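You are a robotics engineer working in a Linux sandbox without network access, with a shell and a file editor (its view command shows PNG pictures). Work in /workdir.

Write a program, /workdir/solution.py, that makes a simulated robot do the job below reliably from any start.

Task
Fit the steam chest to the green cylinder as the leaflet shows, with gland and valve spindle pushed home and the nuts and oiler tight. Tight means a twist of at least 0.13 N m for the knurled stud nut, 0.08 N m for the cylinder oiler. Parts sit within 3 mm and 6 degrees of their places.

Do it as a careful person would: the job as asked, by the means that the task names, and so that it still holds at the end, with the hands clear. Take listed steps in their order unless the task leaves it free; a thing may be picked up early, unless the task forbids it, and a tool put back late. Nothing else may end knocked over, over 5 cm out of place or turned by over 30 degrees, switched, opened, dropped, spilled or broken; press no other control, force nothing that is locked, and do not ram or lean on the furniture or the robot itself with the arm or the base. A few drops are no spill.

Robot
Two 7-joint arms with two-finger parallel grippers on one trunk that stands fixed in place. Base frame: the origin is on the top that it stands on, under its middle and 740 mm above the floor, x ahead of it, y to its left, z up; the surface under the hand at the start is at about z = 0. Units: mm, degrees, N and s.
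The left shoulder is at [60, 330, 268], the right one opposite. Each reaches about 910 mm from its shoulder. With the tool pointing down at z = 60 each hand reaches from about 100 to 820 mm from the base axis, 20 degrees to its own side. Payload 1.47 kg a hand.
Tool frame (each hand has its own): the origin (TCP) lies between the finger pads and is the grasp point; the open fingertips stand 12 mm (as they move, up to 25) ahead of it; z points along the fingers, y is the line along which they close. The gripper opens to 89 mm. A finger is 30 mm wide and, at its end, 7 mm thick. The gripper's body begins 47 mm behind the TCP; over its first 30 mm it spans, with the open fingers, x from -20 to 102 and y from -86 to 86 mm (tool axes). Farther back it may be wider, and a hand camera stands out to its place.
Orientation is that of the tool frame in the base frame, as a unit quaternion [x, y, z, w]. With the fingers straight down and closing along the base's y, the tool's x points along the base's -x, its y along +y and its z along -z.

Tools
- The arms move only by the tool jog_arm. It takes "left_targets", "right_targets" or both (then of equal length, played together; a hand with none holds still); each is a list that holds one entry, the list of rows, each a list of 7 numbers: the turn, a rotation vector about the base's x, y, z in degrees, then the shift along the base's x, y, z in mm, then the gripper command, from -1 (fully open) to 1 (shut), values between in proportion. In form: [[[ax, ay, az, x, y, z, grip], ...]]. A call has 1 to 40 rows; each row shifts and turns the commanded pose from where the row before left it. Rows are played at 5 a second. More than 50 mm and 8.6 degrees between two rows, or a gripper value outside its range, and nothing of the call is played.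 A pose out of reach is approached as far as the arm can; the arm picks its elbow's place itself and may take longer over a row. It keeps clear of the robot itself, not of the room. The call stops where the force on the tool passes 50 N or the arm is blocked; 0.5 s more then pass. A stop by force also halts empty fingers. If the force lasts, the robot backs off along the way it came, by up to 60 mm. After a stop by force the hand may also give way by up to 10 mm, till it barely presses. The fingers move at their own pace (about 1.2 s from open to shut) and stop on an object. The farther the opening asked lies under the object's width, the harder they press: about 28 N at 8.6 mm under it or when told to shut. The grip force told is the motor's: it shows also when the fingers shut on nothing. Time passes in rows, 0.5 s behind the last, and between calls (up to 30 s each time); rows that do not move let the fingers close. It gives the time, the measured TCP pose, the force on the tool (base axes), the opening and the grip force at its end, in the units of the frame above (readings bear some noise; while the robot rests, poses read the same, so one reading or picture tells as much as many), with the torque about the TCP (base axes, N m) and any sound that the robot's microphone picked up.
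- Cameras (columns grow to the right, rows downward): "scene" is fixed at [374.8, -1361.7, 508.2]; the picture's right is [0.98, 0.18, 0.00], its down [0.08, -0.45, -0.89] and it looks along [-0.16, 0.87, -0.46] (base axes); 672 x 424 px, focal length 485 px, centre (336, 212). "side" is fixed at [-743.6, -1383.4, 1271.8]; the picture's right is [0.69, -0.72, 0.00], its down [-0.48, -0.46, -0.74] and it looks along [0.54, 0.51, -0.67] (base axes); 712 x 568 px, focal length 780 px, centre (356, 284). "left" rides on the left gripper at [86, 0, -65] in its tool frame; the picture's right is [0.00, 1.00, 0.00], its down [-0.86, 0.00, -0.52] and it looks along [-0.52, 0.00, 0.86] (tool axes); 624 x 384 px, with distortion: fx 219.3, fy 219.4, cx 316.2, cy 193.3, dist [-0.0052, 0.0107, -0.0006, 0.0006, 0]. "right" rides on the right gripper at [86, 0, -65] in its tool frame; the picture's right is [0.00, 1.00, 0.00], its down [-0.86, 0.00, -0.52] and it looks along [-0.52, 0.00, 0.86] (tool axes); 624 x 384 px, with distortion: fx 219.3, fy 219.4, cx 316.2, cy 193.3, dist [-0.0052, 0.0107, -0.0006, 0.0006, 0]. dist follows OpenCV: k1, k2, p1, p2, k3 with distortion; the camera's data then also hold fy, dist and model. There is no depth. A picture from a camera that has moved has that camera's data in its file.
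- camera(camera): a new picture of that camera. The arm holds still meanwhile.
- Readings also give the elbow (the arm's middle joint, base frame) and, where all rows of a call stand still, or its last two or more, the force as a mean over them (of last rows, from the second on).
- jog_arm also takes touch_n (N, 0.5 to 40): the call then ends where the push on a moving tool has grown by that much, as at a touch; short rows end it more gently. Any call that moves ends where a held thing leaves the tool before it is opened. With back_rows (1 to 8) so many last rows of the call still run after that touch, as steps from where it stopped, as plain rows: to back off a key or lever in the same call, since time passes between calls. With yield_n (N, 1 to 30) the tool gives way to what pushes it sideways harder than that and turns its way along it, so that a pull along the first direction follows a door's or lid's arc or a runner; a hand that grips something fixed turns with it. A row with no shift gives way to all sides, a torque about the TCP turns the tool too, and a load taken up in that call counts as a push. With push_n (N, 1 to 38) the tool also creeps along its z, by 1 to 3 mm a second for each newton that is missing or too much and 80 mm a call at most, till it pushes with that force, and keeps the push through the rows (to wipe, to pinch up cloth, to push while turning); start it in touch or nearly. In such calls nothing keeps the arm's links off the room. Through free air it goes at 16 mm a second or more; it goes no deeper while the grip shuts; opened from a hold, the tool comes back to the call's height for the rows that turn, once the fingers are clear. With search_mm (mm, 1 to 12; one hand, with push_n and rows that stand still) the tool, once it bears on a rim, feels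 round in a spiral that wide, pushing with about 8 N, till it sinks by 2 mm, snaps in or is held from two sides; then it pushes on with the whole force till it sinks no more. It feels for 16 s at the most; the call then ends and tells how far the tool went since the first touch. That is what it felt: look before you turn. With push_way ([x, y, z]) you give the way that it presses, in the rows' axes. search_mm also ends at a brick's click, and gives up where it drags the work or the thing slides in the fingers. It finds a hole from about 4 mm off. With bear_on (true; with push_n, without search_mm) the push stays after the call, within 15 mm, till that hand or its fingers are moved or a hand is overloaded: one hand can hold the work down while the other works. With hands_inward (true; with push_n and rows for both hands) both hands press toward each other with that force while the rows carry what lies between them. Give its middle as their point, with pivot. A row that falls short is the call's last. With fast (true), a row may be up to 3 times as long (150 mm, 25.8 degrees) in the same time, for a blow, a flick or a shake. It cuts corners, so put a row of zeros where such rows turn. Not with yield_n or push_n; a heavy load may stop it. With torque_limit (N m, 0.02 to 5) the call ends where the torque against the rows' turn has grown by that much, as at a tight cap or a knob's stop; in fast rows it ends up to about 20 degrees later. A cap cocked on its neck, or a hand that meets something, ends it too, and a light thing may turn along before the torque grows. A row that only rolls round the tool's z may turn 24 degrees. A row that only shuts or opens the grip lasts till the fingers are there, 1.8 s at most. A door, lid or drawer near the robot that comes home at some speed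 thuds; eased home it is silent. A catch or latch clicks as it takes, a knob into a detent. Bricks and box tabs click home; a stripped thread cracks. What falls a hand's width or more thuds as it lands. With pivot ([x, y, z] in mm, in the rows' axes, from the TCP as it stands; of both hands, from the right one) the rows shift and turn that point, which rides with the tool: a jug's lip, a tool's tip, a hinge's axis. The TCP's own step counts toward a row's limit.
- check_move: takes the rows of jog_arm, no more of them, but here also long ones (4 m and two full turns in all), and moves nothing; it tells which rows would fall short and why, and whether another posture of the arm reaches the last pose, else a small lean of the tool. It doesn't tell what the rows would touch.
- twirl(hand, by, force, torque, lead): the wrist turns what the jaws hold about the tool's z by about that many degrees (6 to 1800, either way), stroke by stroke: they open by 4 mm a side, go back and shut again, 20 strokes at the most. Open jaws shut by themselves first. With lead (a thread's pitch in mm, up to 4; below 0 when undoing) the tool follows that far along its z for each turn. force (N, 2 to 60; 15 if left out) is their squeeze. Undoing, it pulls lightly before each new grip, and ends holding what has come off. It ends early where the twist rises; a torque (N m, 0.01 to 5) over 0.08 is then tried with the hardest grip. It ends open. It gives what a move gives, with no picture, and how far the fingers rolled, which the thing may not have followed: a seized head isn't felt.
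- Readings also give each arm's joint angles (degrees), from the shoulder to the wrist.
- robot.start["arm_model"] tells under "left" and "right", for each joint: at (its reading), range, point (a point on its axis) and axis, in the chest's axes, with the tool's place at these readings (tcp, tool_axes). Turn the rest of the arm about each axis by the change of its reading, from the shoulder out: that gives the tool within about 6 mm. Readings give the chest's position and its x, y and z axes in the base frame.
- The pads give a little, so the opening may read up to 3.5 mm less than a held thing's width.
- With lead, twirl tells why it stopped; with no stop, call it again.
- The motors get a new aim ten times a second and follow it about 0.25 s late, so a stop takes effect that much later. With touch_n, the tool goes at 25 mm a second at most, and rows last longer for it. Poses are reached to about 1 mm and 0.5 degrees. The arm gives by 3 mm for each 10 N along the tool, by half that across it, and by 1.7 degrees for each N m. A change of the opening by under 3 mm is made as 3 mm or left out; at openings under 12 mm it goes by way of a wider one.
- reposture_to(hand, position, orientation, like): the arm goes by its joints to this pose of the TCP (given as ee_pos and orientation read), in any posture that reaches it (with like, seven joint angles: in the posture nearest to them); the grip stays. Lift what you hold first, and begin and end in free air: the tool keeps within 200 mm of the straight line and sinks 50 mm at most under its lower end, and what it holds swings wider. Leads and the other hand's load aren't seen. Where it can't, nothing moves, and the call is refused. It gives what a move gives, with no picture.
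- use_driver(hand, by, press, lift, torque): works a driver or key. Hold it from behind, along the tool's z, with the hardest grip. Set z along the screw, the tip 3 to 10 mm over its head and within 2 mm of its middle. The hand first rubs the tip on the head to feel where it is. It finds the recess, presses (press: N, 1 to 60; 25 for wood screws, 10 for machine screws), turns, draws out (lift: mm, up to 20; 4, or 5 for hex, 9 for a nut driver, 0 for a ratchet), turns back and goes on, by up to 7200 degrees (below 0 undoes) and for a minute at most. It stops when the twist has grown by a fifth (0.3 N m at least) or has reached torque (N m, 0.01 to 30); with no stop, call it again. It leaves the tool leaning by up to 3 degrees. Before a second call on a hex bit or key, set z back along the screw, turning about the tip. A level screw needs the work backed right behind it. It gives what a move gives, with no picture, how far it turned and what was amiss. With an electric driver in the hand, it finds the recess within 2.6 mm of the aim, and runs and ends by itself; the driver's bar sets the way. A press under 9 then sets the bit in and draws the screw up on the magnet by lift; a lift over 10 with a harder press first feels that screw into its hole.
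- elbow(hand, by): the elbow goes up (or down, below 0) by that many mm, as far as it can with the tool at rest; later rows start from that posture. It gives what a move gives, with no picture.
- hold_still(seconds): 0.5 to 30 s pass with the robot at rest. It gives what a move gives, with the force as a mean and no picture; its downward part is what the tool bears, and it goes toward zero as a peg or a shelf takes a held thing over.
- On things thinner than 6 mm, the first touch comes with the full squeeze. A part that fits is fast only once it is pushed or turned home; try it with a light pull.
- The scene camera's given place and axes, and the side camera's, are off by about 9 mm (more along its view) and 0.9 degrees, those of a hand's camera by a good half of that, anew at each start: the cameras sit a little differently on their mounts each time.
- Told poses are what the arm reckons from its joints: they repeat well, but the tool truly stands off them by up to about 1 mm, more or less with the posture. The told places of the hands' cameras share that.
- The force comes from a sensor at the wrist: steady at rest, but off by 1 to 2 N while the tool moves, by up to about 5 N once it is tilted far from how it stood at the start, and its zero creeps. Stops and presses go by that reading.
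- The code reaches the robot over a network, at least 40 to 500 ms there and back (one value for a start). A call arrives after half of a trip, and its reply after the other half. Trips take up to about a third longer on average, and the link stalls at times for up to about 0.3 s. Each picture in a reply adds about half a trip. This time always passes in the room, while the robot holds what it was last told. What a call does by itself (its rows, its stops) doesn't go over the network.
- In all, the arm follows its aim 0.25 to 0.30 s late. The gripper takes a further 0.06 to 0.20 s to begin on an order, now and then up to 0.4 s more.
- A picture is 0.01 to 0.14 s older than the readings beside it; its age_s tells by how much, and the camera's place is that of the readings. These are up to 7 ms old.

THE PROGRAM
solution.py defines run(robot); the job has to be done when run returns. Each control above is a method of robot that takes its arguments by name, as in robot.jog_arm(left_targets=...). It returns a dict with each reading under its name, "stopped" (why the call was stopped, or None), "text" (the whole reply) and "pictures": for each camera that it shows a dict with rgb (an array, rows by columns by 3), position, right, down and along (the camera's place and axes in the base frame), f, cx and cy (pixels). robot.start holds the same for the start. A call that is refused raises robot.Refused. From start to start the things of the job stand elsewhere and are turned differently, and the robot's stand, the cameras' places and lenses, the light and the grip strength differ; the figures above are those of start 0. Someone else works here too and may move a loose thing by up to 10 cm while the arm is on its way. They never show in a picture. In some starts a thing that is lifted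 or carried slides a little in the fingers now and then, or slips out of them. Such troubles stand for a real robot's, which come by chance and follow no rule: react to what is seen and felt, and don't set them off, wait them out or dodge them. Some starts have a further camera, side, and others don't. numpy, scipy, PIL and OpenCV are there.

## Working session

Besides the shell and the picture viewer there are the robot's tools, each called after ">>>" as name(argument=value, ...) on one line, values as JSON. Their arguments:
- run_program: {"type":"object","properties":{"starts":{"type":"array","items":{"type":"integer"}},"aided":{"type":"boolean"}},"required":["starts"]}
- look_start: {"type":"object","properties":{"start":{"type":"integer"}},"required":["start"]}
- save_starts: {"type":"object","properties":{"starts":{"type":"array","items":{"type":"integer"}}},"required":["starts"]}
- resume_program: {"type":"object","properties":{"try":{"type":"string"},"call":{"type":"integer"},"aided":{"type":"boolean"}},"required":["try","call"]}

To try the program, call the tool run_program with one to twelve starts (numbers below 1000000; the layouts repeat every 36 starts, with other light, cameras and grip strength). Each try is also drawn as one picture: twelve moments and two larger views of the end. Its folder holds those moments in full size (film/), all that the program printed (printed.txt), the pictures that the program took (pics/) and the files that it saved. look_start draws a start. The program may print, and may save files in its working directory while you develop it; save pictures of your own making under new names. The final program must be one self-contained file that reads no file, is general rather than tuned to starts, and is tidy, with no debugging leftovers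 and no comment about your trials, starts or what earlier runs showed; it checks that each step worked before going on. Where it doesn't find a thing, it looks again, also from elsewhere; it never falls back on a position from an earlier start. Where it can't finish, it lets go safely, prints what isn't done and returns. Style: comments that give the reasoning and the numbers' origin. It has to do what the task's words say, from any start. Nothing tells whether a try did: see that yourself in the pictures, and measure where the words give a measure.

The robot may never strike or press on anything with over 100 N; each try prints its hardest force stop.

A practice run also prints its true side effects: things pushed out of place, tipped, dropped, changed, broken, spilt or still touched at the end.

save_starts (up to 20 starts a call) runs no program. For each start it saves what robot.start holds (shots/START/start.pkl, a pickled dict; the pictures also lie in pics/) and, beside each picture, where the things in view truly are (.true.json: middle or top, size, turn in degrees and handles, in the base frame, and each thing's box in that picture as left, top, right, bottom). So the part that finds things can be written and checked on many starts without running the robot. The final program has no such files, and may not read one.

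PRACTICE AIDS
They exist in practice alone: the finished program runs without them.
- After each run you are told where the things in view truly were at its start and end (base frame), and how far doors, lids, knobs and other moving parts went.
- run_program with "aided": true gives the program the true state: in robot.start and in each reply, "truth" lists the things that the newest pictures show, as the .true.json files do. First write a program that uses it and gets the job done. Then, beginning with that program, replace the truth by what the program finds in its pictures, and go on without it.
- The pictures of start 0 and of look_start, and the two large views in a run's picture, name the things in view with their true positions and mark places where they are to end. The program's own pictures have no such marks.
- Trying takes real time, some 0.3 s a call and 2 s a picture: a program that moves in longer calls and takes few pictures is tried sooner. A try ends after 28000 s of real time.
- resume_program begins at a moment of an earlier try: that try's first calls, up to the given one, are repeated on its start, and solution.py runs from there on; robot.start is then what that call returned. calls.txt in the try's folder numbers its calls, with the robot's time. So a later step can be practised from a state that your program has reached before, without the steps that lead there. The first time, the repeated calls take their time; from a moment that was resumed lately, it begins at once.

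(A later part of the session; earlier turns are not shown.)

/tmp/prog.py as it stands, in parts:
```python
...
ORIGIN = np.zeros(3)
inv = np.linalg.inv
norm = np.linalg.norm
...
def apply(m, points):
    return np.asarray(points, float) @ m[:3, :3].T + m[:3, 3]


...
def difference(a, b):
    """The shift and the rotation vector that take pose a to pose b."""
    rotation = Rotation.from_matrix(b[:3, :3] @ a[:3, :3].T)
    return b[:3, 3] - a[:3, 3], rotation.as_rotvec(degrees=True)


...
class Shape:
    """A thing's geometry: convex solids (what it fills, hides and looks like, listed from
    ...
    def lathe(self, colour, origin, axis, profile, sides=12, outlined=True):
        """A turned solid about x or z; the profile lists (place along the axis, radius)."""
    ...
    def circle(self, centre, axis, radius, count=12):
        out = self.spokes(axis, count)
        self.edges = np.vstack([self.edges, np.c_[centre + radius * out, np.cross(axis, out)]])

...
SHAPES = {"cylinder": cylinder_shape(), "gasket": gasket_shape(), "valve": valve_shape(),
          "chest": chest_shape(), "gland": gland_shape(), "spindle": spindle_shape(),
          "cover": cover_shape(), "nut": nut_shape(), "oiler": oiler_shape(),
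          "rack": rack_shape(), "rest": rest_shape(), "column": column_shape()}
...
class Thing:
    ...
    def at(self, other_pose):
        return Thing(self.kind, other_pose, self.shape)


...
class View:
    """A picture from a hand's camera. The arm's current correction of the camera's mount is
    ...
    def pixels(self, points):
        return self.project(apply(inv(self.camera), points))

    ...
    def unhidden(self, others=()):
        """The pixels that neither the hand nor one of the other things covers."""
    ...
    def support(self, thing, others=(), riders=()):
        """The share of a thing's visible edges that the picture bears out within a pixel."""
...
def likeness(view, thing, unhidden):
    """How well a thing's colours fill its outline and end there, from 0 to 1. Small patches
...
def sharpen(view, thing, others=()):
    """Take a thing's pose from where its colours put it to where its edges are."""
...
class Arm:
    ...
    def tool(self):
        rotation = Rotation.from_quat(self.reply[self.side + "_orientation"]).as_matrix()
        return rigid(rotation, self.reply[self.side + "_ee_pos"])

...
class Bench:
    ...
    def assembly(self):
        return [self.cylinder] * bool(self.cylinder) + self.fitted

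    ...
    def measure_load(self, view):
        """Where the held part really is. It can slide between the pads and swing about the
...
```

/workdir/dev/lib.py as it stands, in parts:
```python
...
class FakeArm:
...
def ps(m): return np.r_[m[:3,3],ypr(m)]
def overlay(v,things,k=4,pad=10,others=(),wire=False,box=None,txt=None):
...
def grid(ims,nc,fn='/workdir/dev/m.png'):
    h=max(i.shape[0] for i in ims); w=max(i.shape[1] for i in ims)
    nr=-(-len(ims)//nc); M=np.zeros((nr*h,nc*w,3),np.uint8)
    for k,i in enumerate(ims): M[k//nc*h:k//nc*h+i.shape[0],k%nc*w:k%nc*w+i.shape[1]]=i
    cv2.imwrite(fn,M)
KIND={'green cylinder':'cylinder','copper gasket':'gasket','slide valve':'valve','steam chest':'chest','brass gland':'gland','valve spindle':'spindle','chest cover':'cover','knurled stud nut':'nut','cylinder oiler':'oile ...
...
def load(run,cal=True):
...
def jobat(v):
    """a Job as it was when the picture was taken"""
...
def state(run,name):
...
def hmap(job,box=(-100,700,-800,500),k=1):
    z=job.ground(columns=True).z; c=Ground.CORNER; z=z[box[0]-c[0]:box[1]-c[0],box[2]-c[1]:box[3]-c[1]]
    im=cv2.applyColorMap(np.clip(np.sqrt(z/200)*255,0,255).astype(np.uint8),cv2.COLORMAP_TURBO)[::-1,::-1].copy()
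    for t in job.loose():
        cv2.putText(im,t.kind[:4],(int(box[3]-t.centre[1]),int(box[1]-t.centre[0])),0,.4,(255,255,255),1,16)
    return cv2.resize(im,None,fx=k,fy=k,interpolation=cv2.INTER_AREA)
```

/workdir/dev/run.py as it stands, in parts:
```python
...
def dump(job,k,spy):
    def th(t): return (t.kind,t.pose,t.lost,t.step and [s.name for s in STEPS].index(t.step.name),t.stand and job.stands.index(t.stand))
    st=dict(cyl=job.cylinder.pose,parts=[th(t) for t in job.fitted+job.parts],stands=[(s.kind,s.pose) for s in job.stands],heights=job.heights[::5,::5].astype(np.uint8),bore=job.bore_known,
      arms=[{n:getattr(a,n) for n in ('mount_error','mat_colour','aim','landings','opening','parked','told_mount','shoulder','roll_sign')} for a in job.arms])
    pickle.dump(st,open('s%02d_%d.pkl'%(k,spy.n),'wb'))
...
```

View /workdir/dev/m.png

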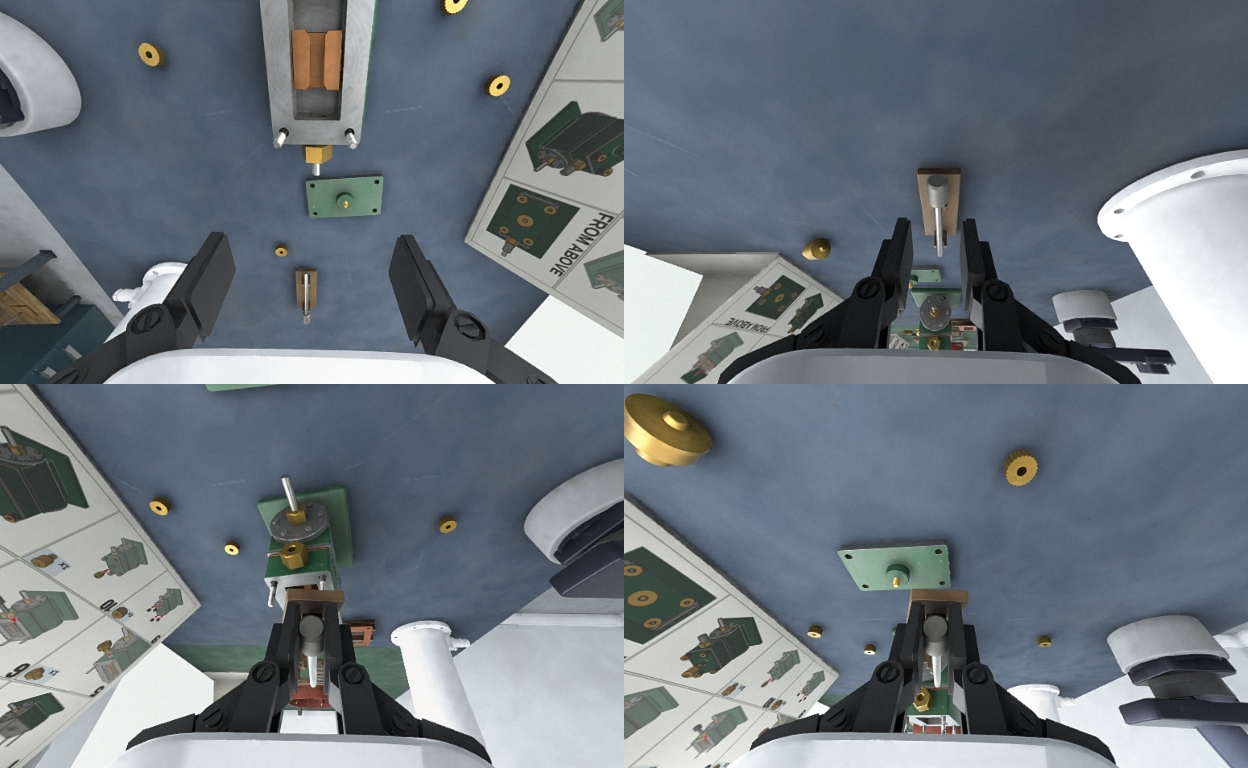

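```bash
cd /workdir/dev; cat > z6.py <<'EOF'
from lib import *
ims=[]
for r in ('045_start5','045_start41','045_start12','045_start0','045_start13','045_start8'):
    V,_=load(r); H=[v for v in V if v.d.get('holding')=='spindle']
    if not H: continue
    v=H[0]; pre=[x for x in V if x.n<v.n][-1]
    j=jobat(pre); sp=[p for p in j.parts if p.kind=='spindle'][0]; t=[t for t in pre.truth if t.kind=='spindle'][0]
    before=ps(sp.pose)[:4]; c=sp.at(sp.pose); sharpen(pre,c,[])
    print(r,pre.n,'before',before,'after',ps(c.pose)[:4],'truth',ps(t.pose)[:4],pre.support(c),likeness(pre,c,pre.unhidden()),pre.support(t))
    u=pre.pixels(apply(t.pose,(10,0,0))).astype(int)
    ims.append(overlay(pre,[t],k=5,box=(u[0]-30,u[1]-22,u[0]+30,u[1]+75),txt=r))
    ims.append(cv2.resize(pre.rgb[u[1]-22:u[1]+75,u[0]-30:u[0]+30,::-1],None,fx=5,fy=5,interpolation=cv2.INTER_CUBIC))
grid(ims,4)
EOF
python z6.py
```

```text
045_start5 209 before [ 279.33 -363.64   25.    -91.29] after [ 279.04 -364.53   25.    -90.7 ] truth [ 279.31 -363.24   25.    -91.  ] 0.7532467532467533 0.5772951620024156 0.6818181818181818
045_start41 199 before [ 276.17 -362.26   25.    -91.22] after [ 279.71 -362.69   25.    -91.06] truth [ 279.31 -363.24   25.    -91.  ] 0.8376623376623377 0.6030566262777004 0.7337662337662337
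045_start12 168 before [ 176.26 -630.41   25.    -84.63] after [ 177.2  -629.78   25.    -85.23] truth [ 178.42 -629.1    25.    -85.  ] 0.8376623376623377 0.6212307976880345 0.35714285714285715
045_start0 311 before [  97.66 -721.43   25.   -117.38] after [  97.79 -722.03   25.   -117.05] truth [  99.18 -720.97   25.   -117.  ] 0.6428571428571429 0.4911904961628287 0.44155844155844154
045_start13 716 before [ 182.71 -401.1    25.   -116.98] after [ 182.98 -400.8    25.   -117.31] truth [ 182.57 -399.66   25.   -118.  ] 0.6298701298701299 0.47224501059451296 0.43506493506493504
045_start8 219 before [ 237.63 -251.55   25.    -78.4 ] after [ 236.69 -250.66   25.    -78.58] truth [ 237.49 -249.53   25.    -79.  ] 0.8012820512820513 0.6072215717636487 0.2564102564102564
```

View /workdir/dev/m.png

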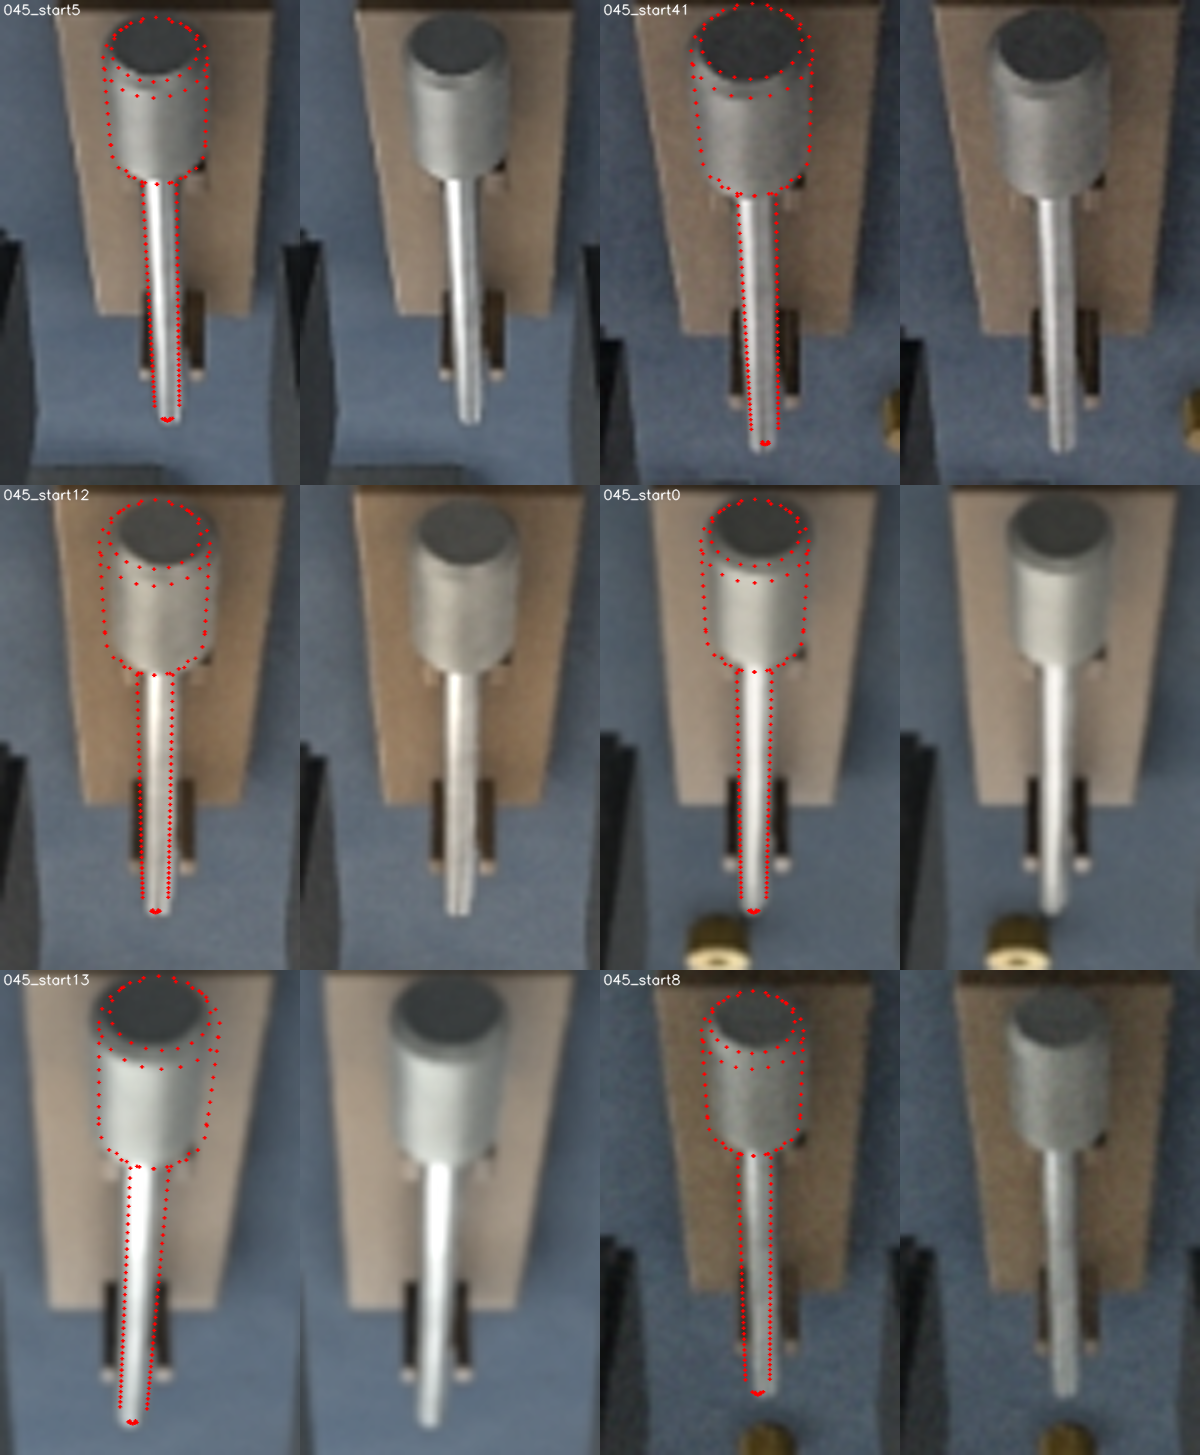

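```bash
cd /workdir/dev; cat > z7.py <<'EOF'
from lib import *
import copy
D=[]
for r in sorted(glob.glob('/workdir/runs/04[45]_*')):
    V,_=load(r.split('/')[-1]); last=None
    for v in V:
        h=v.d.get('holding')
        if h and h!=last and 'things' in v.d: D.append((v.run,v.n,dict(v.d,picture=v.d['picture'])))
        last=h
pickle.dump(D,open('/tmp/inhand.pkl','wb')); print(len(D))
EOF
python z7.py; cat > z8.py <<'EOF'
from lib import *
def view(d):
    a=FakeArm(d['side'],d['width']); a.told_mount=d['told_mount']; a.mount_error=d['mount_error']; p=dict(d['picture']); p['rgb']=cv2.imdecode(p['rgb'],1); v=View(p,a); v.d=d; v.truth=[x for x in map(from_truth,d['truth'] or []) if x]; return v
D=pickle.load(open('/tmp/inhand.pkl','rb'))
def ev(kind,show=True):
    R=[]
    for run,n,d in D:
        if d['holding']!=kind: continue
        v=view(d); j=jobat(v); part=v.arm.holding; part.shape=SHAPES[kind]; c0=(v.tool@d['in_hand']); T=[t for t in d['truth'] or [] if KIND.get(t['name'])==kind]
        if not T: continue
        t=min(T,key=lambda t:norm(np.array(t['centre'])-v.tool[:3,3])); ok=j.measure_load(v); B=v.tool[:3,:3].T if kind!='spindle' else c0[:3,:3].T
        e0=B@(apply(c0,part.shape.middle)-t['centre']); e1=B@(part.centre-t['centre']); R.append(np.r_[e0,e1])
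        if show: print(run,n,ok,'prior',e0.round(1),'meas',e1.round(1),'diff',(e1-e0).round(1),'rot',(B@difference(c0,part.pose)[1]).round(1),'tilt',t['tilt'],round(v.support(part,j.assembly()),2))
    R=np.array(R); print(kind,len(R),'median',np.median(R,0),'mad',np.median(np.abs(R-np.median(R,0)),0),'diff',np.median(R[:,3:]-R[:,:3],0))
if __name__=='__main__':
    for k in sys.argv[1:]: ev(k)
EOF
python z8.py spindle valve
```

```text
175
044_start1 221 True prior [0.4 1.3 0.2] meas [ 0.7  0.1 -0.7] diff [ 0.3 -1.1 -0.9] rot [-0.  -0.6  0.2] tilt 15 0.82
044_start41 266 True prior [-3.2 -1.4  1.8] meas [ 0.  -1.1  2. ] diff [3.3 0.2 0.2] rot [-0.   1.1 -0.3] tilt 15 0.85
044_start44 339 True prior [-0.4  1.6 -0.5] meas [1.2 1.8 0.7] diff [1.6 0.2 1.2] rot [0.  1.1 0. ] tilt 14 0.9
044_start5 229 True prior [ 1.1 -1.2  0.7] meas [2.7 0.1 1.6] diff [1.6 1.3 0.9] rot [-0.   0.9 -0.1] tilt 15 0.88
044_start56 177 True prior [-1.5  0.8 -0.3] meas [ 1.5  0.4 -0.6] diff [ 3.  -0.4 -0.4] rot [-0.  -0.4  0.1] tilt 14 0.77
045_start0 320 True prior [ 3.5 -1.4 -0.1] meas [3.3 0.3 1.1] diff [-0.2  1.8  1.2] rot [-0.1  0.9 -0.4] tilt 15 0.85
045_start12 177 True prior [-0.6 -0.4  0.3] meas [ 2.2 -0.3  0.9] diff [2.8 0.1 0.6] rot [ 0.   1.  -0.2] tilt 15 0.88
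045_start13 725 True prior [1.6 0.  2.6] meas [2.4 0.3 2.4] diff [ 0.8  0.3 -0.1] rot [-0.   0.1 -0.1] tilt 13 0.73
045_start14 229 True prior [-15.4  -1.1   5.4] meas [-2.4 -0.6  0.6] diff [13.   0.5 -4.9] rot [-0.1 -4.  -0.3] tilt 14 0.87
045_start41 208 True prior [-1.2 -0.7  2.5] meas [ 1.8 -0.6  2.5] diff [2.9 0.1 0.1] rot [-0.   0.9 -0.2] tilt 14 0.84
045_start44 191 True prior [ 1.7  0.4 -0. ] meas [2.4 0.7 1.2] diff [0.7 0.3 1.3] rot [0.  1.2 0.1] tilt 15 0.82
045_start5 218 True prior [-10.8  -2.    1.4] meas [-6.5 -0.8  0.8] diff [ 4.3  1.2 -0.6] rot [ 0.   0.8 -0. ] tilt 14 0.65
045_start8 228 True prior [ 0.9 -1.2  1.9] meas [ 1.5 -1.2  2.5] diff [ 0.6 -0.   0.5] rot [0.1 0.1 0.3] tilt 14 0.77
spindle 13 median [-0.36 -0.68  0.7   1.52  0.06  1.13] mad [1.44 0.69 0.96 0.85 0.64 0.56] diff [1.64 0.22 0.24]
044_start1 90 True prior [ 2. -1. -0.] meas [0.6 0.4 0.1] diff [-1.4  1.4  0.2] rot [ 0.   0.3 -0.2] tilt 0 0.92
044_start41 89 True prior [1.9 0.1 0.1] meas [-0.7 -0.2  0.6] diff [-2.5 -0.3  0.4] rot [ 0.  -0.2  0. ] tilt 0 0.87
044_start44 88 True prior [ 0.9  0.  -0.3] meas [ 0.8 -0.3  0. ] diff [-0.1 -0.3  0.3] rot [ 0.  -1.1 -0.1] tilt 1 0.96
044_start5 87 True prior [-0.6 -1.8 -1.1] meas [-1.  -1.2 -0.5] diff [-0.4  0.6  0.7] rot [-0.   0.2 -0. ] tilt 0 0.88
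044_start56 88 True prior [-0.2 -0.8 -0.2] meas [-0.1 -0.4  0.2] diff [0.1 0.5 0.4] rot [ 0.   0.4 -0.1] tilt 0 0.87
045_start0 96 True prior [0.7 2.  0.1] meas [-0.7  0.8  0.4] diff [-1.4 -1.2  0.3] rot [-0.  -1.1  0.1] tilt 0 0.98
045_start0 120 True prior [ 0.5  1.2 -0.1] meas [-1.6  0.2  0.4] diff [-2.1 -1.1  0.5] rot [-0.1  0.8  0.1] tilt 0 0.86
045_start0 147 True prior [-1.   0.6 -1.4] meas [-1.5 -0.3 -0.8] diff [-0.5 -0.9  0.6] rot [-0.1  0.6  0.1] tilt 1 0.66
045_start12 86 True prior [-1.3  0.3  0.2] meas [-0.   0.2  0.6] diff [ 1.3 -0.1  0.4] rot [-0.  -0.9  0. ] tilt 0 0.87
045_start12 588 True prior [-0.4  1.5  1. ] meas [-0.9  1.3  1.2] diff [-0.5 -0.2  0.2] rot [-0.  -0.9 -0. ] tilt 0 0.82
045_start13 81 True prior [-1.4 -0.   0.6] meas [-1.2  0.   0.6] diff [0.2 0.1 0. ] rot [-0.  -0.4  0. ] tilt 0 0.9
045_start14 86 True prior [ 1.5 -0.2 -0.4] meas [ 0.6 -0.7  0. ] diff [-0.9 -0.5  0.4] rot [ 0.  -0.3 -0. ] tilt 0 0.92
045_start14 113 True prior [ 0.9  1.1 -0.5] meas [ 1.3  2.  -0.4] diff [0.4 0.9 0. ] rot [-0.  -1.4  0. ] tilt 0 1.0
045_start14 137 True prior [-1.1 -0.1 -0.5] meas [-0.5 -0.7  0.1] diff [ 0.6 -0.6  0.6] rot [ 0.  -0.1  0.1] tilt 0 1.0
045_start15 91 True prior [ 1.1 -1.1  0.3] meas [-0.8 -0.9  0.7] diff [-1.9  0.2  0.5] rot [-0.  -0.2  0. ] tilt 0 0.79
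045_start15 115 True prior [ 2.1 -0.1 -0.6] meas [ 0.8 -0.4 -0. ] diff [-1.3 -0.3  0.5] rot [ 0.  -0.8 -0. ] tilt 0 0.98
045_start20 96 True prior [ 2.5 -0.3 -1.1] meas [ 0.4 -1.2 -0.2] diff [-2.1 -0.9  0.9] rot [-0.  -0.1  0.1] tilt 0 1.0
045_start20 113 True prior [ 0.  -0.3  1. ] meas [-1.5  0.   0.8] diff [-1.5  0.3 -0.2] rot [-0.1  0.3  0.1] tilt 0 1.0
045_start3 91 True prior [ 2.9 -0.1 -2.4] meas [ 4.7 -0.4 -2.5] diff [ 1.8 -0.3 -0.1] rot [-0.  -0.1 -0. ] tilt 1 0.73
045_start3 123 True prior [ 1.3  1.1 -0.5] meas [-0.5  1.6  0.2] diff [-1.8  0.5  0.7] rot [-0.1  0.9  0.1] tilt 0 0.92
045_start3 152 True prior [1.7 1.4 0.4] meas [-0.8  1.9  0.9] diff [-2.5  0.6  0.4] rot [-0.   0.9  0. ] tilt 0 0.82
045_start3 232 True prior [ 1.1 -1.6  0.5] meas [-0.4 -1.8  1. ] diff [-1.5 -0.2  0.5] rot [ 0.  -0.7 -0.1] tilt 0 0.76
045_start3 259 True prior [1.  1.2 0.7] meas [-0.2  1.7  1.3] diff [-1.2  0.5  0.6] rot [-0.1  0.9  0.1] tilt 0 0.87
045_start3 287 True prior [ 1.3 -1.6 -1.2] meas [-0.1 -1.8 -0.6] diff [-1.4 -0.2  0.6] rot [ 0.  -0.5 -0.1] tilt 0 0.79
045_start3 314 True prior [1.3 0.8 1.2] meas [-0.9  1.4  1. ] diff [-2.2  0.6 -0.1] rot [-0.1  0.7  0. ] tilt 1 0.74
045_start3 341 True prior [ 0.9 -1.3 -0.5] meas [-0.2 -1.6  0.3] diff [-1.1 -0.2  0.8] rot [ 0.  -0.5 -0.1] tilt 1 0.84
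045_start3 370 True prior [ 0.5  1.1 -0.4] meas [-0.2  1.6  0.1] diff [-0.7  0.5  0.5] rot [-0.1  0.8  0. ] tilt 0 0.95
045_start3 397 True prior [ 2.3  1.4 -0.4] meas [ 1.8  2.  -0. ] diff [-0.4  0.5  0.3] rot [-0.1 -0.5  0.1] tilt 0 0.66
045_start41 86 True prior [ 2.2 -0.6 -0.4] meas [ 0.7 -1.2  0.3] diff [-1.5 -0.6  0.7] rot [ 0.1 -0.1 -0. ] tilt 0 0.74
045_start41 112 True prior [ 0.5  0.3 -0.5] meas [ 0.7  0.  -0.2] diff [ 0.2 -0.3  0.3] rot [ 0.  -1.1 -0. ] tilt 0 1.0
045_start44 88 True prior [ 0.  -0.5  0.4] meas [-1.1  0.4  0.2] diff [-1.1  0.9 -0.2] rot [-0.  -0.7  0. ] tilt 1 0.98
045_start5 109 True prior [-0.7 -1.6 -0.8] meas [-1.  -0.9 -0.2] diff [-0.2  0.7  0.6] rot [ 0.  -0.7 -0.1] tilt 0 0.97
045_start5 133 True prior [-0.1 -0.4 -0.3] meas [-0.4 -0.7  0.7] diff [-0.3 -0.3  1. ] rot [ 0.  -0.2 -0. ] tilt 0 1.0
045_start8 89 True prior [-1.8  1.2 -0.1] meas [-0.4  0.3  0.1] diff [ 1.3 -0.9  0.2] rot [ 0.1 -1.  -0. ] tilt 0 0.98
045_start8 116 True prior [-0.7  0.8 -1.1] meas [-0.9  0.5 -0.6] diff [-0.2 -0.3  0.5] rot [ 0.  -0.9 -0. ] tilt 0 0.98
valve 35 median [ 0.88 -0.03 -0.32 -0.38  0.01  0.16] mad [0.96 0.84 0.44 0.56 0.74 0.4 ] diff [-0.93 -0.19  0.45]
```

```bash
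cd /workdir/dev; cat > z9.py <<'EOF'
from z8 import *
def mk(c,L,r1,both):
    s = Shape()
    s.lathe("steel", ORIGIN, X, [(-103, 0.6), (-97, 2.8), (0, 2.8)], sides=8)
    head = [(0, r1), (c, 7.4), (L-c, 7.4), (L, r1)]
    s.lathe("steel", ORIGIN, X, head[:3]); s.lathe(None, ORIGIN, X, head[2:])
    for x, radius in head if both else head[:2]+head[3:]:
        s.circle(x * X, X, radius, 20)
    s.circle(-103 * X, X, 0.6, 8)
    return s
pre=[]
for r in ('045_start5','045_start41','045_start12','045_start0','045_start13','045_start8','045_start14','045_start44'):
    V,_=load(r); v=[v for v in V if v.d.get('holding')=='spindle'][0]; p=[x for x in V if x.n<v.n][-1]; pre.append((p,p.d['mount_error']))
for args in ((1.9,24.5,6.1,1),(1.9,24.5,6.1,0),(1.4,24.5,5.9,1),(1.4,25,5.9,1),(1.4,25,5.9,0),(1.4,24,5.9,1),(1,25,5.9,0)):
    SHAPES['spindle']=mk(*args); print(args); ev('spindle',False); R=[]
    for p,m in pre:
        p.arm.mount_error=m; t=[t for t in p.truth if t.kind=='spindle'][0]; c=Thing('spindle',t.pose); sharpen(p,c); R.append([*(inv(t.pose)@c.pose)[:2,3],p.support(c),likeness(p,c,p.unhidden())])
    print('   on rest',np.mean(R,0),np.min(R,0))
EOF
python z9.py
```

```text
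(1.9, 24.5, 6.1, 1)
spindle 13 median [-0.36 -0.68  0.7   1.52  0.06  1.13] mad [1.44 0.69 0.96 0.85 0.64 0.56] diff [1.64 0.22 0.24]
   on rest [ 0.88 -0.2   0.74  0.67] [-0.56 -1.28  0.57  0.52]
(1.9, 24.5, 6.1, 0)
spindle 13 median [-0.36 -0.68  0.7   2.14  0.07  1.06] mad [1.44 0.69 0.96 0.75 0.55 0.53] diff [1.55 0.27 0.23]
   on rest [ 0.88 -0.25  0.77  0.67] [-0.6  -1.25  0.62  0.54]
(1.4, 24.5, 5.9, 1)
spindle 13 median [-0.36 -0.68  0.7   1.29  0.04  1.  ] mad [1.44 0.69 0.96 1.   0.63 1.2 ] diff [1.27 0.22 0.38]
   on rest [ 0.81 -0.19  0.72  0.67] [-0.64 -1.26  0.52  0.53]
(1.4, 25, 5.9, 1)
spindle 13 median [-0.11 -0.68  0.7   1.28  0.05  0.96] mad [1.44 0.69 0.96 1.03 0.64 0.83] diff [1.35 0.22 0.5 ]
   on rest [ 0.37 -0.24  0.74  0.67] [-1.12 -1.25  0.6   0.55]
(1.4, 25, 5.9, 0)
spindle 13 median [-0.11 -0.68  0.7   2.29  0.09  1.07] mad [1.44 0.69 0.96 0.64 0.65 0.56] diff [1.76 0.26 0.31]
   on rest [ 0.51 -0.25  0.76  0.67] [-0.85 -1.24  0.6   0.55]
(1.4, 24, 5.9, 1)
spindle 13 median [-0.61 -0.68  0.7   1.35  0.04  1.07] mad [1.44 0.69 0.96 0.9  0.63 0.54] diff [1.78 0.22 0.35]
   on rest [ 1.25 -0.23  0.73  0.67] [-0.27 -1.26  0.6   0.55]
(1, 25, 5.9, 0)
spindle 13 median [-0.11 -0.68  0.7   2.37  0.11  1.06] mad [1.44 0.69 0.96 0.71 0.65 0.66] diff [1.59 0.27 0.23]
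   on rest [ 0.53 -0.25  0.77  0.67] [-0.79 -1.25  0.62  0.55]
```

```bash
cd /workdir; dev/L 045_start13 12 170 | grep -v "^[0-9]* check" | head -70 | cut -c1-150
```

```text
===== 12 the oiler cpu 369 real 6162
1007 3739s r 16 [ 348.7 -353.3 82.1 -176.7 -0. -0.3] e [ 0.6 -0.5 0.5] F [-0.9,0.5,-0.4] T [-0.07,-0.15,0.02] w 39.6 J7 -11.5 el 561 
1008 camera right
1010 3771s r 1 [ 348.9 -351.7 82. -176. -0.2 0.5] e [0.3 0.4 0.4] F [-1.3,0.4,-0.2] T [-0.04,-0.2,0.02] w 39.6 J7 -11.0 el 561 
 # grasp oiler (array([0.,1.,0.]),25.6) [ 348.61 -352.06 26.59 -175.86 0. -0. ] 0
1011 3775s r 14 {'touch_n': 6} [ 348.6 -351.8 27.3 -176. 0.1 -0. ] e [-0. 0.3 0.7] F [-0.9,0.5,-0.1] T [-0.06,-0.15,0.02] w 39.6 J7 -10.2 el 565 
1012 3777s r 1 [ 348.5 -351.9 27.4 -176. 0.1 -0. ] e [-0.1 0.1 0.6] F [-1.0,0.5,-0.6] T [-0.06,-0.17,0.02] w 25.6 J7 -10.2 el 565 
1013 3778s r 3 [ 348.9 -351.6 34.9 -176. 0.1 -0. ] e [0.3 0.4 0.1] F [-1.4,0.2,-1.6] T [-0.02,-0.21,0.02] w 25.6 J7 -10.4 el 566 
1014 3780s r 3 [ 348.8 -352.1 57.3 -176. 0.1 -0. ] e [ 0.1 -0.2 0.5] F [-1.4,0.5,-1.5] T [-0.05,-0.18,0.02] w 25.6 J7 -11.1 el 565 
1016 3782s r 1 [ 376.5 -345.2 56.6 -179.9 0. 0. ] e [-0.1 -0. 0. ] F [-1.0,0.5,-1.7] T [-0.05,-0.17,0.02] w 25.6 J7 -5.0 el 566 
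1017 camera right
1018 3784s r 5 {'touch_n': 6} [ 378.4 -345.9 32.8 -179.8 1. 0.2] e [ 0.1 -0.3 0.2] F [-1.1,0.1,-1.3] T [-0.01,-0.17,0.02] w 25.6 J7 -3.1 el 563 
1019 3787s r 8 {'touch_n': 2} [ 378.9 -345.6 27.4 -179.8 1.1 -0.1] e [ 0.6 -0. 1.8] F [-1.3,0.5,-0.2] T [-0.05,-0.18,0.02] w 25.6 J7 -3.5 el 562 stopp
1020 3789s r 1 [ 378.9 -345.6 27.4 -179.8 1.1 -0.1] e [0. 0. 0.] F [-1.3,0.5,-0.4] T [-0.04,-0.21,0.02] w 37.6 J7 -3.5 el 562 
1021 3790s r 3 [ 378.6 -345.6 36.8 -179.8 1.1 -0.1] e [-0.3 0. -0.6] F [-0.9,0.8,-0.5] T [-0.09,-0.14,0.02] w 37.6 J7 -4.1 el 564 
1022 3792s r 3 [ 378. -345.8 72.9 -179.8 1.1 -0.1] e [-0.9 -0.1 0.5] F [-1.1,0.3,-0.6] T [-0.04,-0.17,0.02] w 37.6 J7 -5.4 el 566 
1024 3829s r 29 [ 370.6 -345.6 85.7 -0.2 30.2 0.2] e [-2.2 -0.4 -0.5] F [-2.1,0.7,-0.4] T [-0.1,-0.29,-0.04] w 40.4 J7 -155.8 el 561 
1025 camera right
1029 3883s r 36 [ 159.6 -691.4 300.2 120. -0.2 -0.1] e [-0.4 -1.4 0.2] F [-1.2,0.5,-0.9] T [-0.07,-0.19,0.01] w 88.8 J7 -6.0 el 557 
1032 3907s r 16 [ 378.4 -342.4 81.4 178.2 -0.1 -0. ] e [-0. -2.1 -0.2] F [-1.3,0.6,-0.5] T [-0.08,-0.21,0.02] w 39.6 J7 -3.3 el 565 
1033 camera right
1035 3939s r 1 [ 378.1 -340.9 81.8 179.1 -0.1 -0. ] e [ 0.2 -1. 0.2] F [-1.4,0.2,-0.6] T [-0.03,-0.22,0.01] w 39.6 J7 -3.9 el 565 
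 # grasp oiler (array([0.,1.,0.]),25.6) [ 377.92 -339.95 26.59 178.88 0. -0. ] 0
1036 3942s r 14 {'touch_n': 6} [ 377.9 -341.3 27.4 179. 0. 0. ] e [-0. -1.4 0.8] F [-1.2,0.4,-0.7] T [-0.05,-0.19,0.01] w 39.6 J7 -1.7 el 563 
1037 3944s r 1 [ 377.8 -341.3 27.3 179. 0. 0. ] e [-0.1 -1.1 0.5] F [-1.3,0.1,-0.6] T [-0.06,-0.2,0.01] w 25.6 J7 -1.7 el 563 
1038 3946s r 3 [ 377.7 -341. 35.1 179.1 0. 0. ] e [-0.2 -0.8 0.3] F [-1.2,0.5,-1.6] T [-0.06,-0.18,0.01] w 25.6 J7 -2.2 el 564 
1039 3947s r 3 [ 377.2 -340.9 57.2 179. 0. 0. ] e [-0.7 -0.5 0.4] F [-1.5,0.3,-1.0] T [-0.04,-0.23,0.01] w 25.6 J7 -3.1 el 566 
1041 3949s r 1 [ 376.6 -346. 56.6 180. 0. 0. ] e [ 0. -0.8 0. ] F [-1.3,0.4,-1.5] T [-0.06,-0.2,0.02] w 25.6 J7 -4.9 el 566 
1042 camera right
1043 3952s r 5 {'touch_n': 6} [ 377.9 -345.9 33. 180. 0.9 0.3] e [0.4 0. 0.5] F [-0.9,0.3,-1.5] T [-0.03,-0.15,0.02] w 25.6 J7 -2.9 el 563 
1044 3954s r 8 {'touch_n': 2} [ 377.9 -345.7 27.3 180. 1. 0.3] e [0.4 0.2 1.8] F [-1.7,0.2,-0.1] T [-0.01,-0.22,0.02] w 25.6 J7 -2.6 el 562 stopped in
1045 3956s r 1 [ 377.9 -345.7 27.2 180. 1. 0.3] e [ 0. 0. -0.1] F [-1.3,0.4,-0.6] T [-0.04,-0.21,0.02] w 37.6 J7 -2.6 el 562 
1046 3957s r 3 [ 377.8 -346. 37. 180. 1. 0.3] e [-0.1 -0.4 -0.3] F [-1.3,0.2,-0.7] T [-0.02,-0.19,0.01] w 37.6 J7 -3.2 el 564 
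1047 3959s r 3 [ 377.6 -345.9 72.9 -179.9 0.9 -0.2] e [-0.3 -0.5 0.6] F [-1.0,0.3,-0.5] T [-0.04,-0.16,0.01] w 37.6 J7 -5.3 el 566 
1050 3995s r 29 [ 372.7 -346.2 87.5 -0. 29.8 -0.3] e [-0.1 -1. 1.3] F [-1.8,-0.2,0.3] T [0.0,-0.22,0.01] w 40.8 J7 -154.5 el 560 
1051 camera right
1055 4046s r 36 [ 161.7 -688.3 300. 120.3 0. 0. ] e [1.7 1.7 0. ] F [-1.1,0.1,-0.6] T [0.0,-0.18,0.01] w 88.8 J7 -5.8 el 557 
1058 4061s r 16 [ 379.6 -344.3 81.7 -178.2 0.3 0.2] e [1.3 1.4 0.1] F [-1.0,-0.3,-0.4] T [0.06,-0.18,0.02] w 39.6 J7 -6.4 el 565 
1059 camera right
1061 4093s r 1 [ 378.4 -346.1 82. -179.3 0.1 0.1] e [ 0.5 -0.4 0.4] F [-1.3,0.1,-0.7] T [0.0,-0.21,0.01] w 39.6 J7 -5.8 el 565 
 # grasp oiler (array([0.,1.,0.]),25.6) [ 377.87 -345.69 26.59 -179.13 0. 0. ] 0
1062 4097s r 14 {'touch_n': 6} [ 378.5 -345.6 26.7 -179.4 0.2 0.1] e [0.6 0.1 0.1] F [-1.5,0.2,-1.1] T [-0.01,-0.23,0.02] w 39.6 J7 -3.6 el 562 
1063 4099s r 1 [ 378.5 -345.7 27. -179.3 0.2 0.1] e [ 0.5 -0. 0.4] F [-1.1,-0.4,-0.5] T [0.03,-0.16,0.01] w 25.6 J7 -3.6 el 563 
1064 4100s r 3 [ 378.4 -345.4 35.1 -179.3 0.2 0.1] e [0.4 0.3 0.5] F [-1.4,0.0,-1.7] T [0.0,-0.23,0.01] w 25.6 J7 -4.1 el 564 
1065 4102s r 3 [ 378.7 -345.3 57.3 -179.3 0.2 0.1] e [0.6 0.3 0.6] F [-1.3,0.3,-1.5] T [-0.03,-0.22,0.01] w 25.6 J7 -5.0 el 565 
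1067 4103s r 1 [ 377.1 -345.8 57.1 -179.8 -0.3 0. ] e [ 0.5 -0.6 0.5] F [-1.2,0.0,-1.7] T [0.01,-0.19,0.01] w 25.6 J7 -5.0 el 566 
1068 camera right
1069 4106s r 5 {'touch_n': 6} [ 378.8 -345.5 32.7 -179.8 0.9 -0.2] e [0.1 0.3 0.2] F [-1.2,0.3,-1.4] T [-0.03,-0.19,0.01] w 25.6 J7 -4.1 el 563 
1070 4108s r 8 {'touch_n': 2} [ 379.2 -345.4 27. -179.8 0.8 -0.2] e [0.5 0.4 1.5] F [-1.2,0.1,-0.5] T [-0.02,-0.2,0.01] w 25.6 J7 -3.8 el 562 stopped 
1071 4110s r 1 [ 379.2 -345.4 27. -179.8 0.8 -0.2] e [0. 0. 0.] F [-1.1,0.5,-0.4] T [-0.06,-0.18,0.01] w 37.6 J7 -3.8 el 562 
1072 4111s r 3 [ 379.1 -345.5 36.6 -179.8 0.8 -0.2] e [-0.1 -0.1 -0.4] F [-1.1,0.0,-0.6] T [0.01,-0.17,0.02] w 37.6 J7 -4.3 el 564 
1073 4113s r 3 [ 378.5 -345.3 72. -179.9 1. -0.1] e [-0.7 0.3 0. ] F [-1.4,0.2,-0.7] T [-0.02,-0.23,0.01] w 37.6 J7 -5.0 el 566 
1075 4149s r 29 [ 371.9 -345.4 85.5 -0.4 30.4 0.5] e [-0.9 -0.2 -0.7] F [-1.7,0.0,0.1] T [-0.02,-0.21,0.0] w 40.8 J7 -156.3 el 561 
1076 camera right
1080 4196s r 36 [ 160.4 -691.5 300.3 119.9 -0.3 -0. ] e [ 0.4 -1.5 0.3] F [-1.4,-0.2,-0.6] T [0.04,-0.23,0.01] w 88.8 J7 -5.8 el 557 
1083 4212s r 16 [ 378.4 -345. 82.2 -177.9 -0. -0.1] e [-0.3 0.5 0.6] F [-1.7,-0.3,-0.2] T [0.05,-0.24,0.01] w 39.6 J7 -7.0 el 565 
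1084 camera right
1086 4244s r 1 [ 378.5 -346.5 81.9 -178.6 -0. -0.1] e [ 0. -0.6 0.3] F [-1.3,-0.2,-0.3] T [0.04,-0.21,0.01] w 39.6 J7 -6.5 el 565 
 # grasp oiler (array([0.,1.,0.]),25.6) [ 378.49 -345.89 26.59 -178.41 0. 0. ] 0
1087 4248s r 14 {'touch_n': 6} [ 378.5 -346. 27.3 -178.6 0.1 -0.1] e [ 0. -0.1 0.7] F [-1.5,-0.1,-0.6] T [0.02,-0.23,0.01] w 39.6 J7 -5.0 el 563 
1088 4250s r 1 [ 378.7 -345.9 27.7 -178.6 0.1 -0.1] e [0.2 0. 1. ] F [-1.4,-0.1,-0.3] T [-0.01,-0.22,0.01] w 25.6 J7 -4.9 el 563 
1089 4251s r 3 [ 379. -345.7 35.4 -178.6 0.1 -0.1] e [0.5 0.2 0.7] F [-1.3,0.1,-1.8] T [0.0,-0.22,0.01] w 25.6 J7 -5.3 el 564 
1090 4252s r 3 [ 378.8 -345.8 57.2 -178.6 -0. -0.1] e [0.2 0.1 0.3] F [-1.4,0.0,-1.3] T [0.02,-0.23,0.01] w 25.6 J7 -5.9 el 566 
1092 4254s r 1 [ 377.2 -345.6 57.4 -179.8 0.1 -0.1] e [ 0.6 -0.4 0.8] F [-1.4,-0.2,-1.5] T [0.04,-0.23,0.01] w 25.6 J7 -4.8 el 566 
1093 camera right
1094 4257s r 5 {'touch_n': 6} [ 377.9 -345.8 33.2 -179.8 0.6 -0. ] e [0.5 0.1 0.6] F [-1.4,-0.1,-1.3] T [0.03,-0.22,0.01] w 25.6 J7 -3.6 el 563 
1095 4259s r 8 {'touch_n': 2} [ 378.1 -345.8 27.6 -179.8 0.5 -0. ] e [0.7 0.1 2. ] F [-1.9,0.1,-0.3] T [0.0,-0.26,0.01] w 25.6 J7 -3.3 el 563 stopped 
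1096 4261s r 1 [ 378.2 -345.8 27.6 -179.8 0.5 -0. ] e [0.1 0. 0. ] F [-1.5,-0.1,-0.4] T [0.04,-0.25,0.01] w 37.6 J7 -3.3 el 563 
1097 4262s r 3 [ 377.5 -345.9 37.3 -179.8 0.5 -0. ] e [-0.6 -0.1 -0.3] F [-1.3,0.0,-0.5] T [0.01,-0.22,0.01] w 37.6 J7 -3.8 el 564 
1098 4264s r 3 [ 377.8 -345.7 73. -179.7 0.8 0.2] e [-0.3 0.1 0.4] F [-1.5,0.2,-0.8] T [-0.02,-0.24,0.01] w 37.6 J7 -4.4 el 566 
```

```bash
cd /workdir; grep -E "^(102[3-9]|103[01]|104[89]|105[0-7]) " runs/045_start13/log.txt | cut -c1-200; grep -E "^=====|SETBACK|grasp oiler" runs/045_start13/log.txt | tail -22 | cut -c1-140; cd dev; python - <<'EOF'
from lib import *
j=state('045_start13','s12'); print(ps(j.cylinder.pose),[(p.kind,ps(p.pose)) for p in j.parts]); cv2.imwrite('m.png',hmap(j,(-100,600,-800,400),0.8))
EOF
```

```text
1023 check right 8 every row is in reach
1024 3829s jog_a r 29  [ 370.6 -345.6   85.7   -0.2   30.2    0.2] e [-2.2 -0.4 -0.5] F [-2.1, 0.7, -0.4] T [-0.1, -0.29, -0.04] w 40.4 J7 -155.8 el 561  
1025 camera right
1026 check right 2 right hand would fall short: row 2 (row 2: the arm would meet the robot's body; short by 32.0 mm and 0.0 degrees; another posture of the arm reaches the last pose)
1027 check right 15 right hand would fall short: row 14, 15 (row 14: the arm would meet the robot's body; short by 0.0 mm and 4.0 degrees; another posture of the arm reaches the last pose)
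1028 check right 14 every row is in reach
1029 3883s jog_a r 36  [ 159.6 -691.4  300.2  120.    -0.2   -0.1] e [-0.4 -1.4  0.2] F [-1.2, 0.5, -0.9] T [-0.07, -0.19, 0.01] w 88.8 J7 -6.0 el 557  
1030 check left 21 left hand would fall short: row 19 (row 19: the arm is stretched; short by 40.0 mm and 5.0 degrees; another posture of the arm reaches the last pose)
1031 check right 9 every row is in reach
1048 check right 8 right hand would fall short: row 7, 8 (row 7: the arm would meet the robot's body; short by 0.0 mm and 4.0 degrees; another posture of the arm reaches the last pose)
1049 check right 8 every row is in reach
1050 3995s jog_a r 29  [ 372.7 -346.2   87.5   -0.    29.8   -0.3] e [-0.1 -1.   1.3] F [-1.8, -0.2, 0.3] T [0.0, -0.22, 0.01] w 40.8 J7 -154.5 el 560  
1051 camera right
1052 check right 1 right hand would fall short: row 1 (row 1: joint 4, 7 at its end (1 is at the shoulder); short by 19.0 mm and 1.0 degrees; another posture of the arm reaches the last pos
1053 check right 14 right hand would fall short: row 14 (row 14: joint 4, 7 at its end (1 is at the shoulder); short by 8.0 mm and 1.0 degrees; another posture of the arm reaches the last po
1054 check right 14 every row is in reach
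1055 4046s jog_a r 36  [ 161.7 -688.3  300.   120.3    0.     0. ] e [1.7 1.7 0. ] F [-1.1, 0.1, -0.6] T [0.0, -0.18, 0.01] w 88.8 J7 -5.8 el 557  
1056 check left 21 left hand would fall short: row 19, 20 (row 19: the arm is stretched; short by 51.0 mm and 6.0 degrees; another posture of the arm reaches the last pose)
1057 check right 9 every row is in reach
   # SETBACK there is no grip from which the oiler can be fitted
===== 12 the oiler cpu 558 real 6965
   # grasp oiler (array([0., 1., 0.]), 25.6)  [ 378.19 -346.07   26.59 -178.47    0.      0.  ] 0
   # grasp oiler (array([0., 1., 0.]), 25.6)  [ 376.77 -346.61   26.59 -178.39    0.      0.  ] 0
   # grasp oiler (array([0., 1., 0.]), 25.6)  [ 377.91 -345.58   26.59 -178.77    0.     -0.  ] 0
   # grasp oiler (array([0., 1., 0.]), 25.6)  [ 377.14 -346.05   26.59 -179.03    0.      0.  ] 0
   # SETBACK there is no grip from which the oiler can be fitted
===== 12 the oiler cpu 773 real 7851
   # grasp oiler (array([0., 1., 0.]), 25.6)  [ 377.63 -345.08   26.59  178.75    0.      0.  ] 0
   # grasp oiler (array([0., 1., 0.]), 25.6)  [ 377.95 -345.86   26.59  179.7     0.     -0.  ] 0
   # grasp oiler (array([0., 1., 0.]), 25.6)  [ 377.67 -345.65   26.59 -179.1     0.      0.  ] 0
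   # grasp oiler (array([0., 1., 0.]), 25.6)  [ 378.95 -346.37   26.59 -179.06    0.     -0.  ] 0
   # SETBACK there is no grip from which the oiler can be fitted
===== 12 the oiler cpu 982 real 8756
   # grasp oiler (array([0., 1., 0.]), 25.6)  [ 378.28 -345.64   26.59 -179.81    0.     -0.  ] 0
   # grasp oiler (array([0., 1., 0.]), 25.6)  [ 378.39 -345.8    26.59 -178.41    0.      0.  ] 0
   # grasp oiler (array([0., 1., 0.]), 25.6)  [ 378.12 -346.28   26.59 -179.73    0.     -0.  ] 0
   # SETBACK the oiler slipped out of the fingers
===== 12 the oiler cpu 1155 real 9358
   # grasp oiler (array([0., 1., 0.]), 25.6)  [ 365.22 -375.33   31.2     8.97   30.     -0.  ] 0
   # grasp oiler (array([-1.,  0.,  0.]), 25.6)  [ 401.28 -365.43   38.37  153.      0.      0.  ] 0
===== 12 the valve spindle cpu 1176 real 9679
[296.6  -85.18  -0.13 -89.9    0.     0.02] [('oiler', array([ 371.45, -351.26,   11.08, -176.28,   86.  ,    0.  ]))]
```

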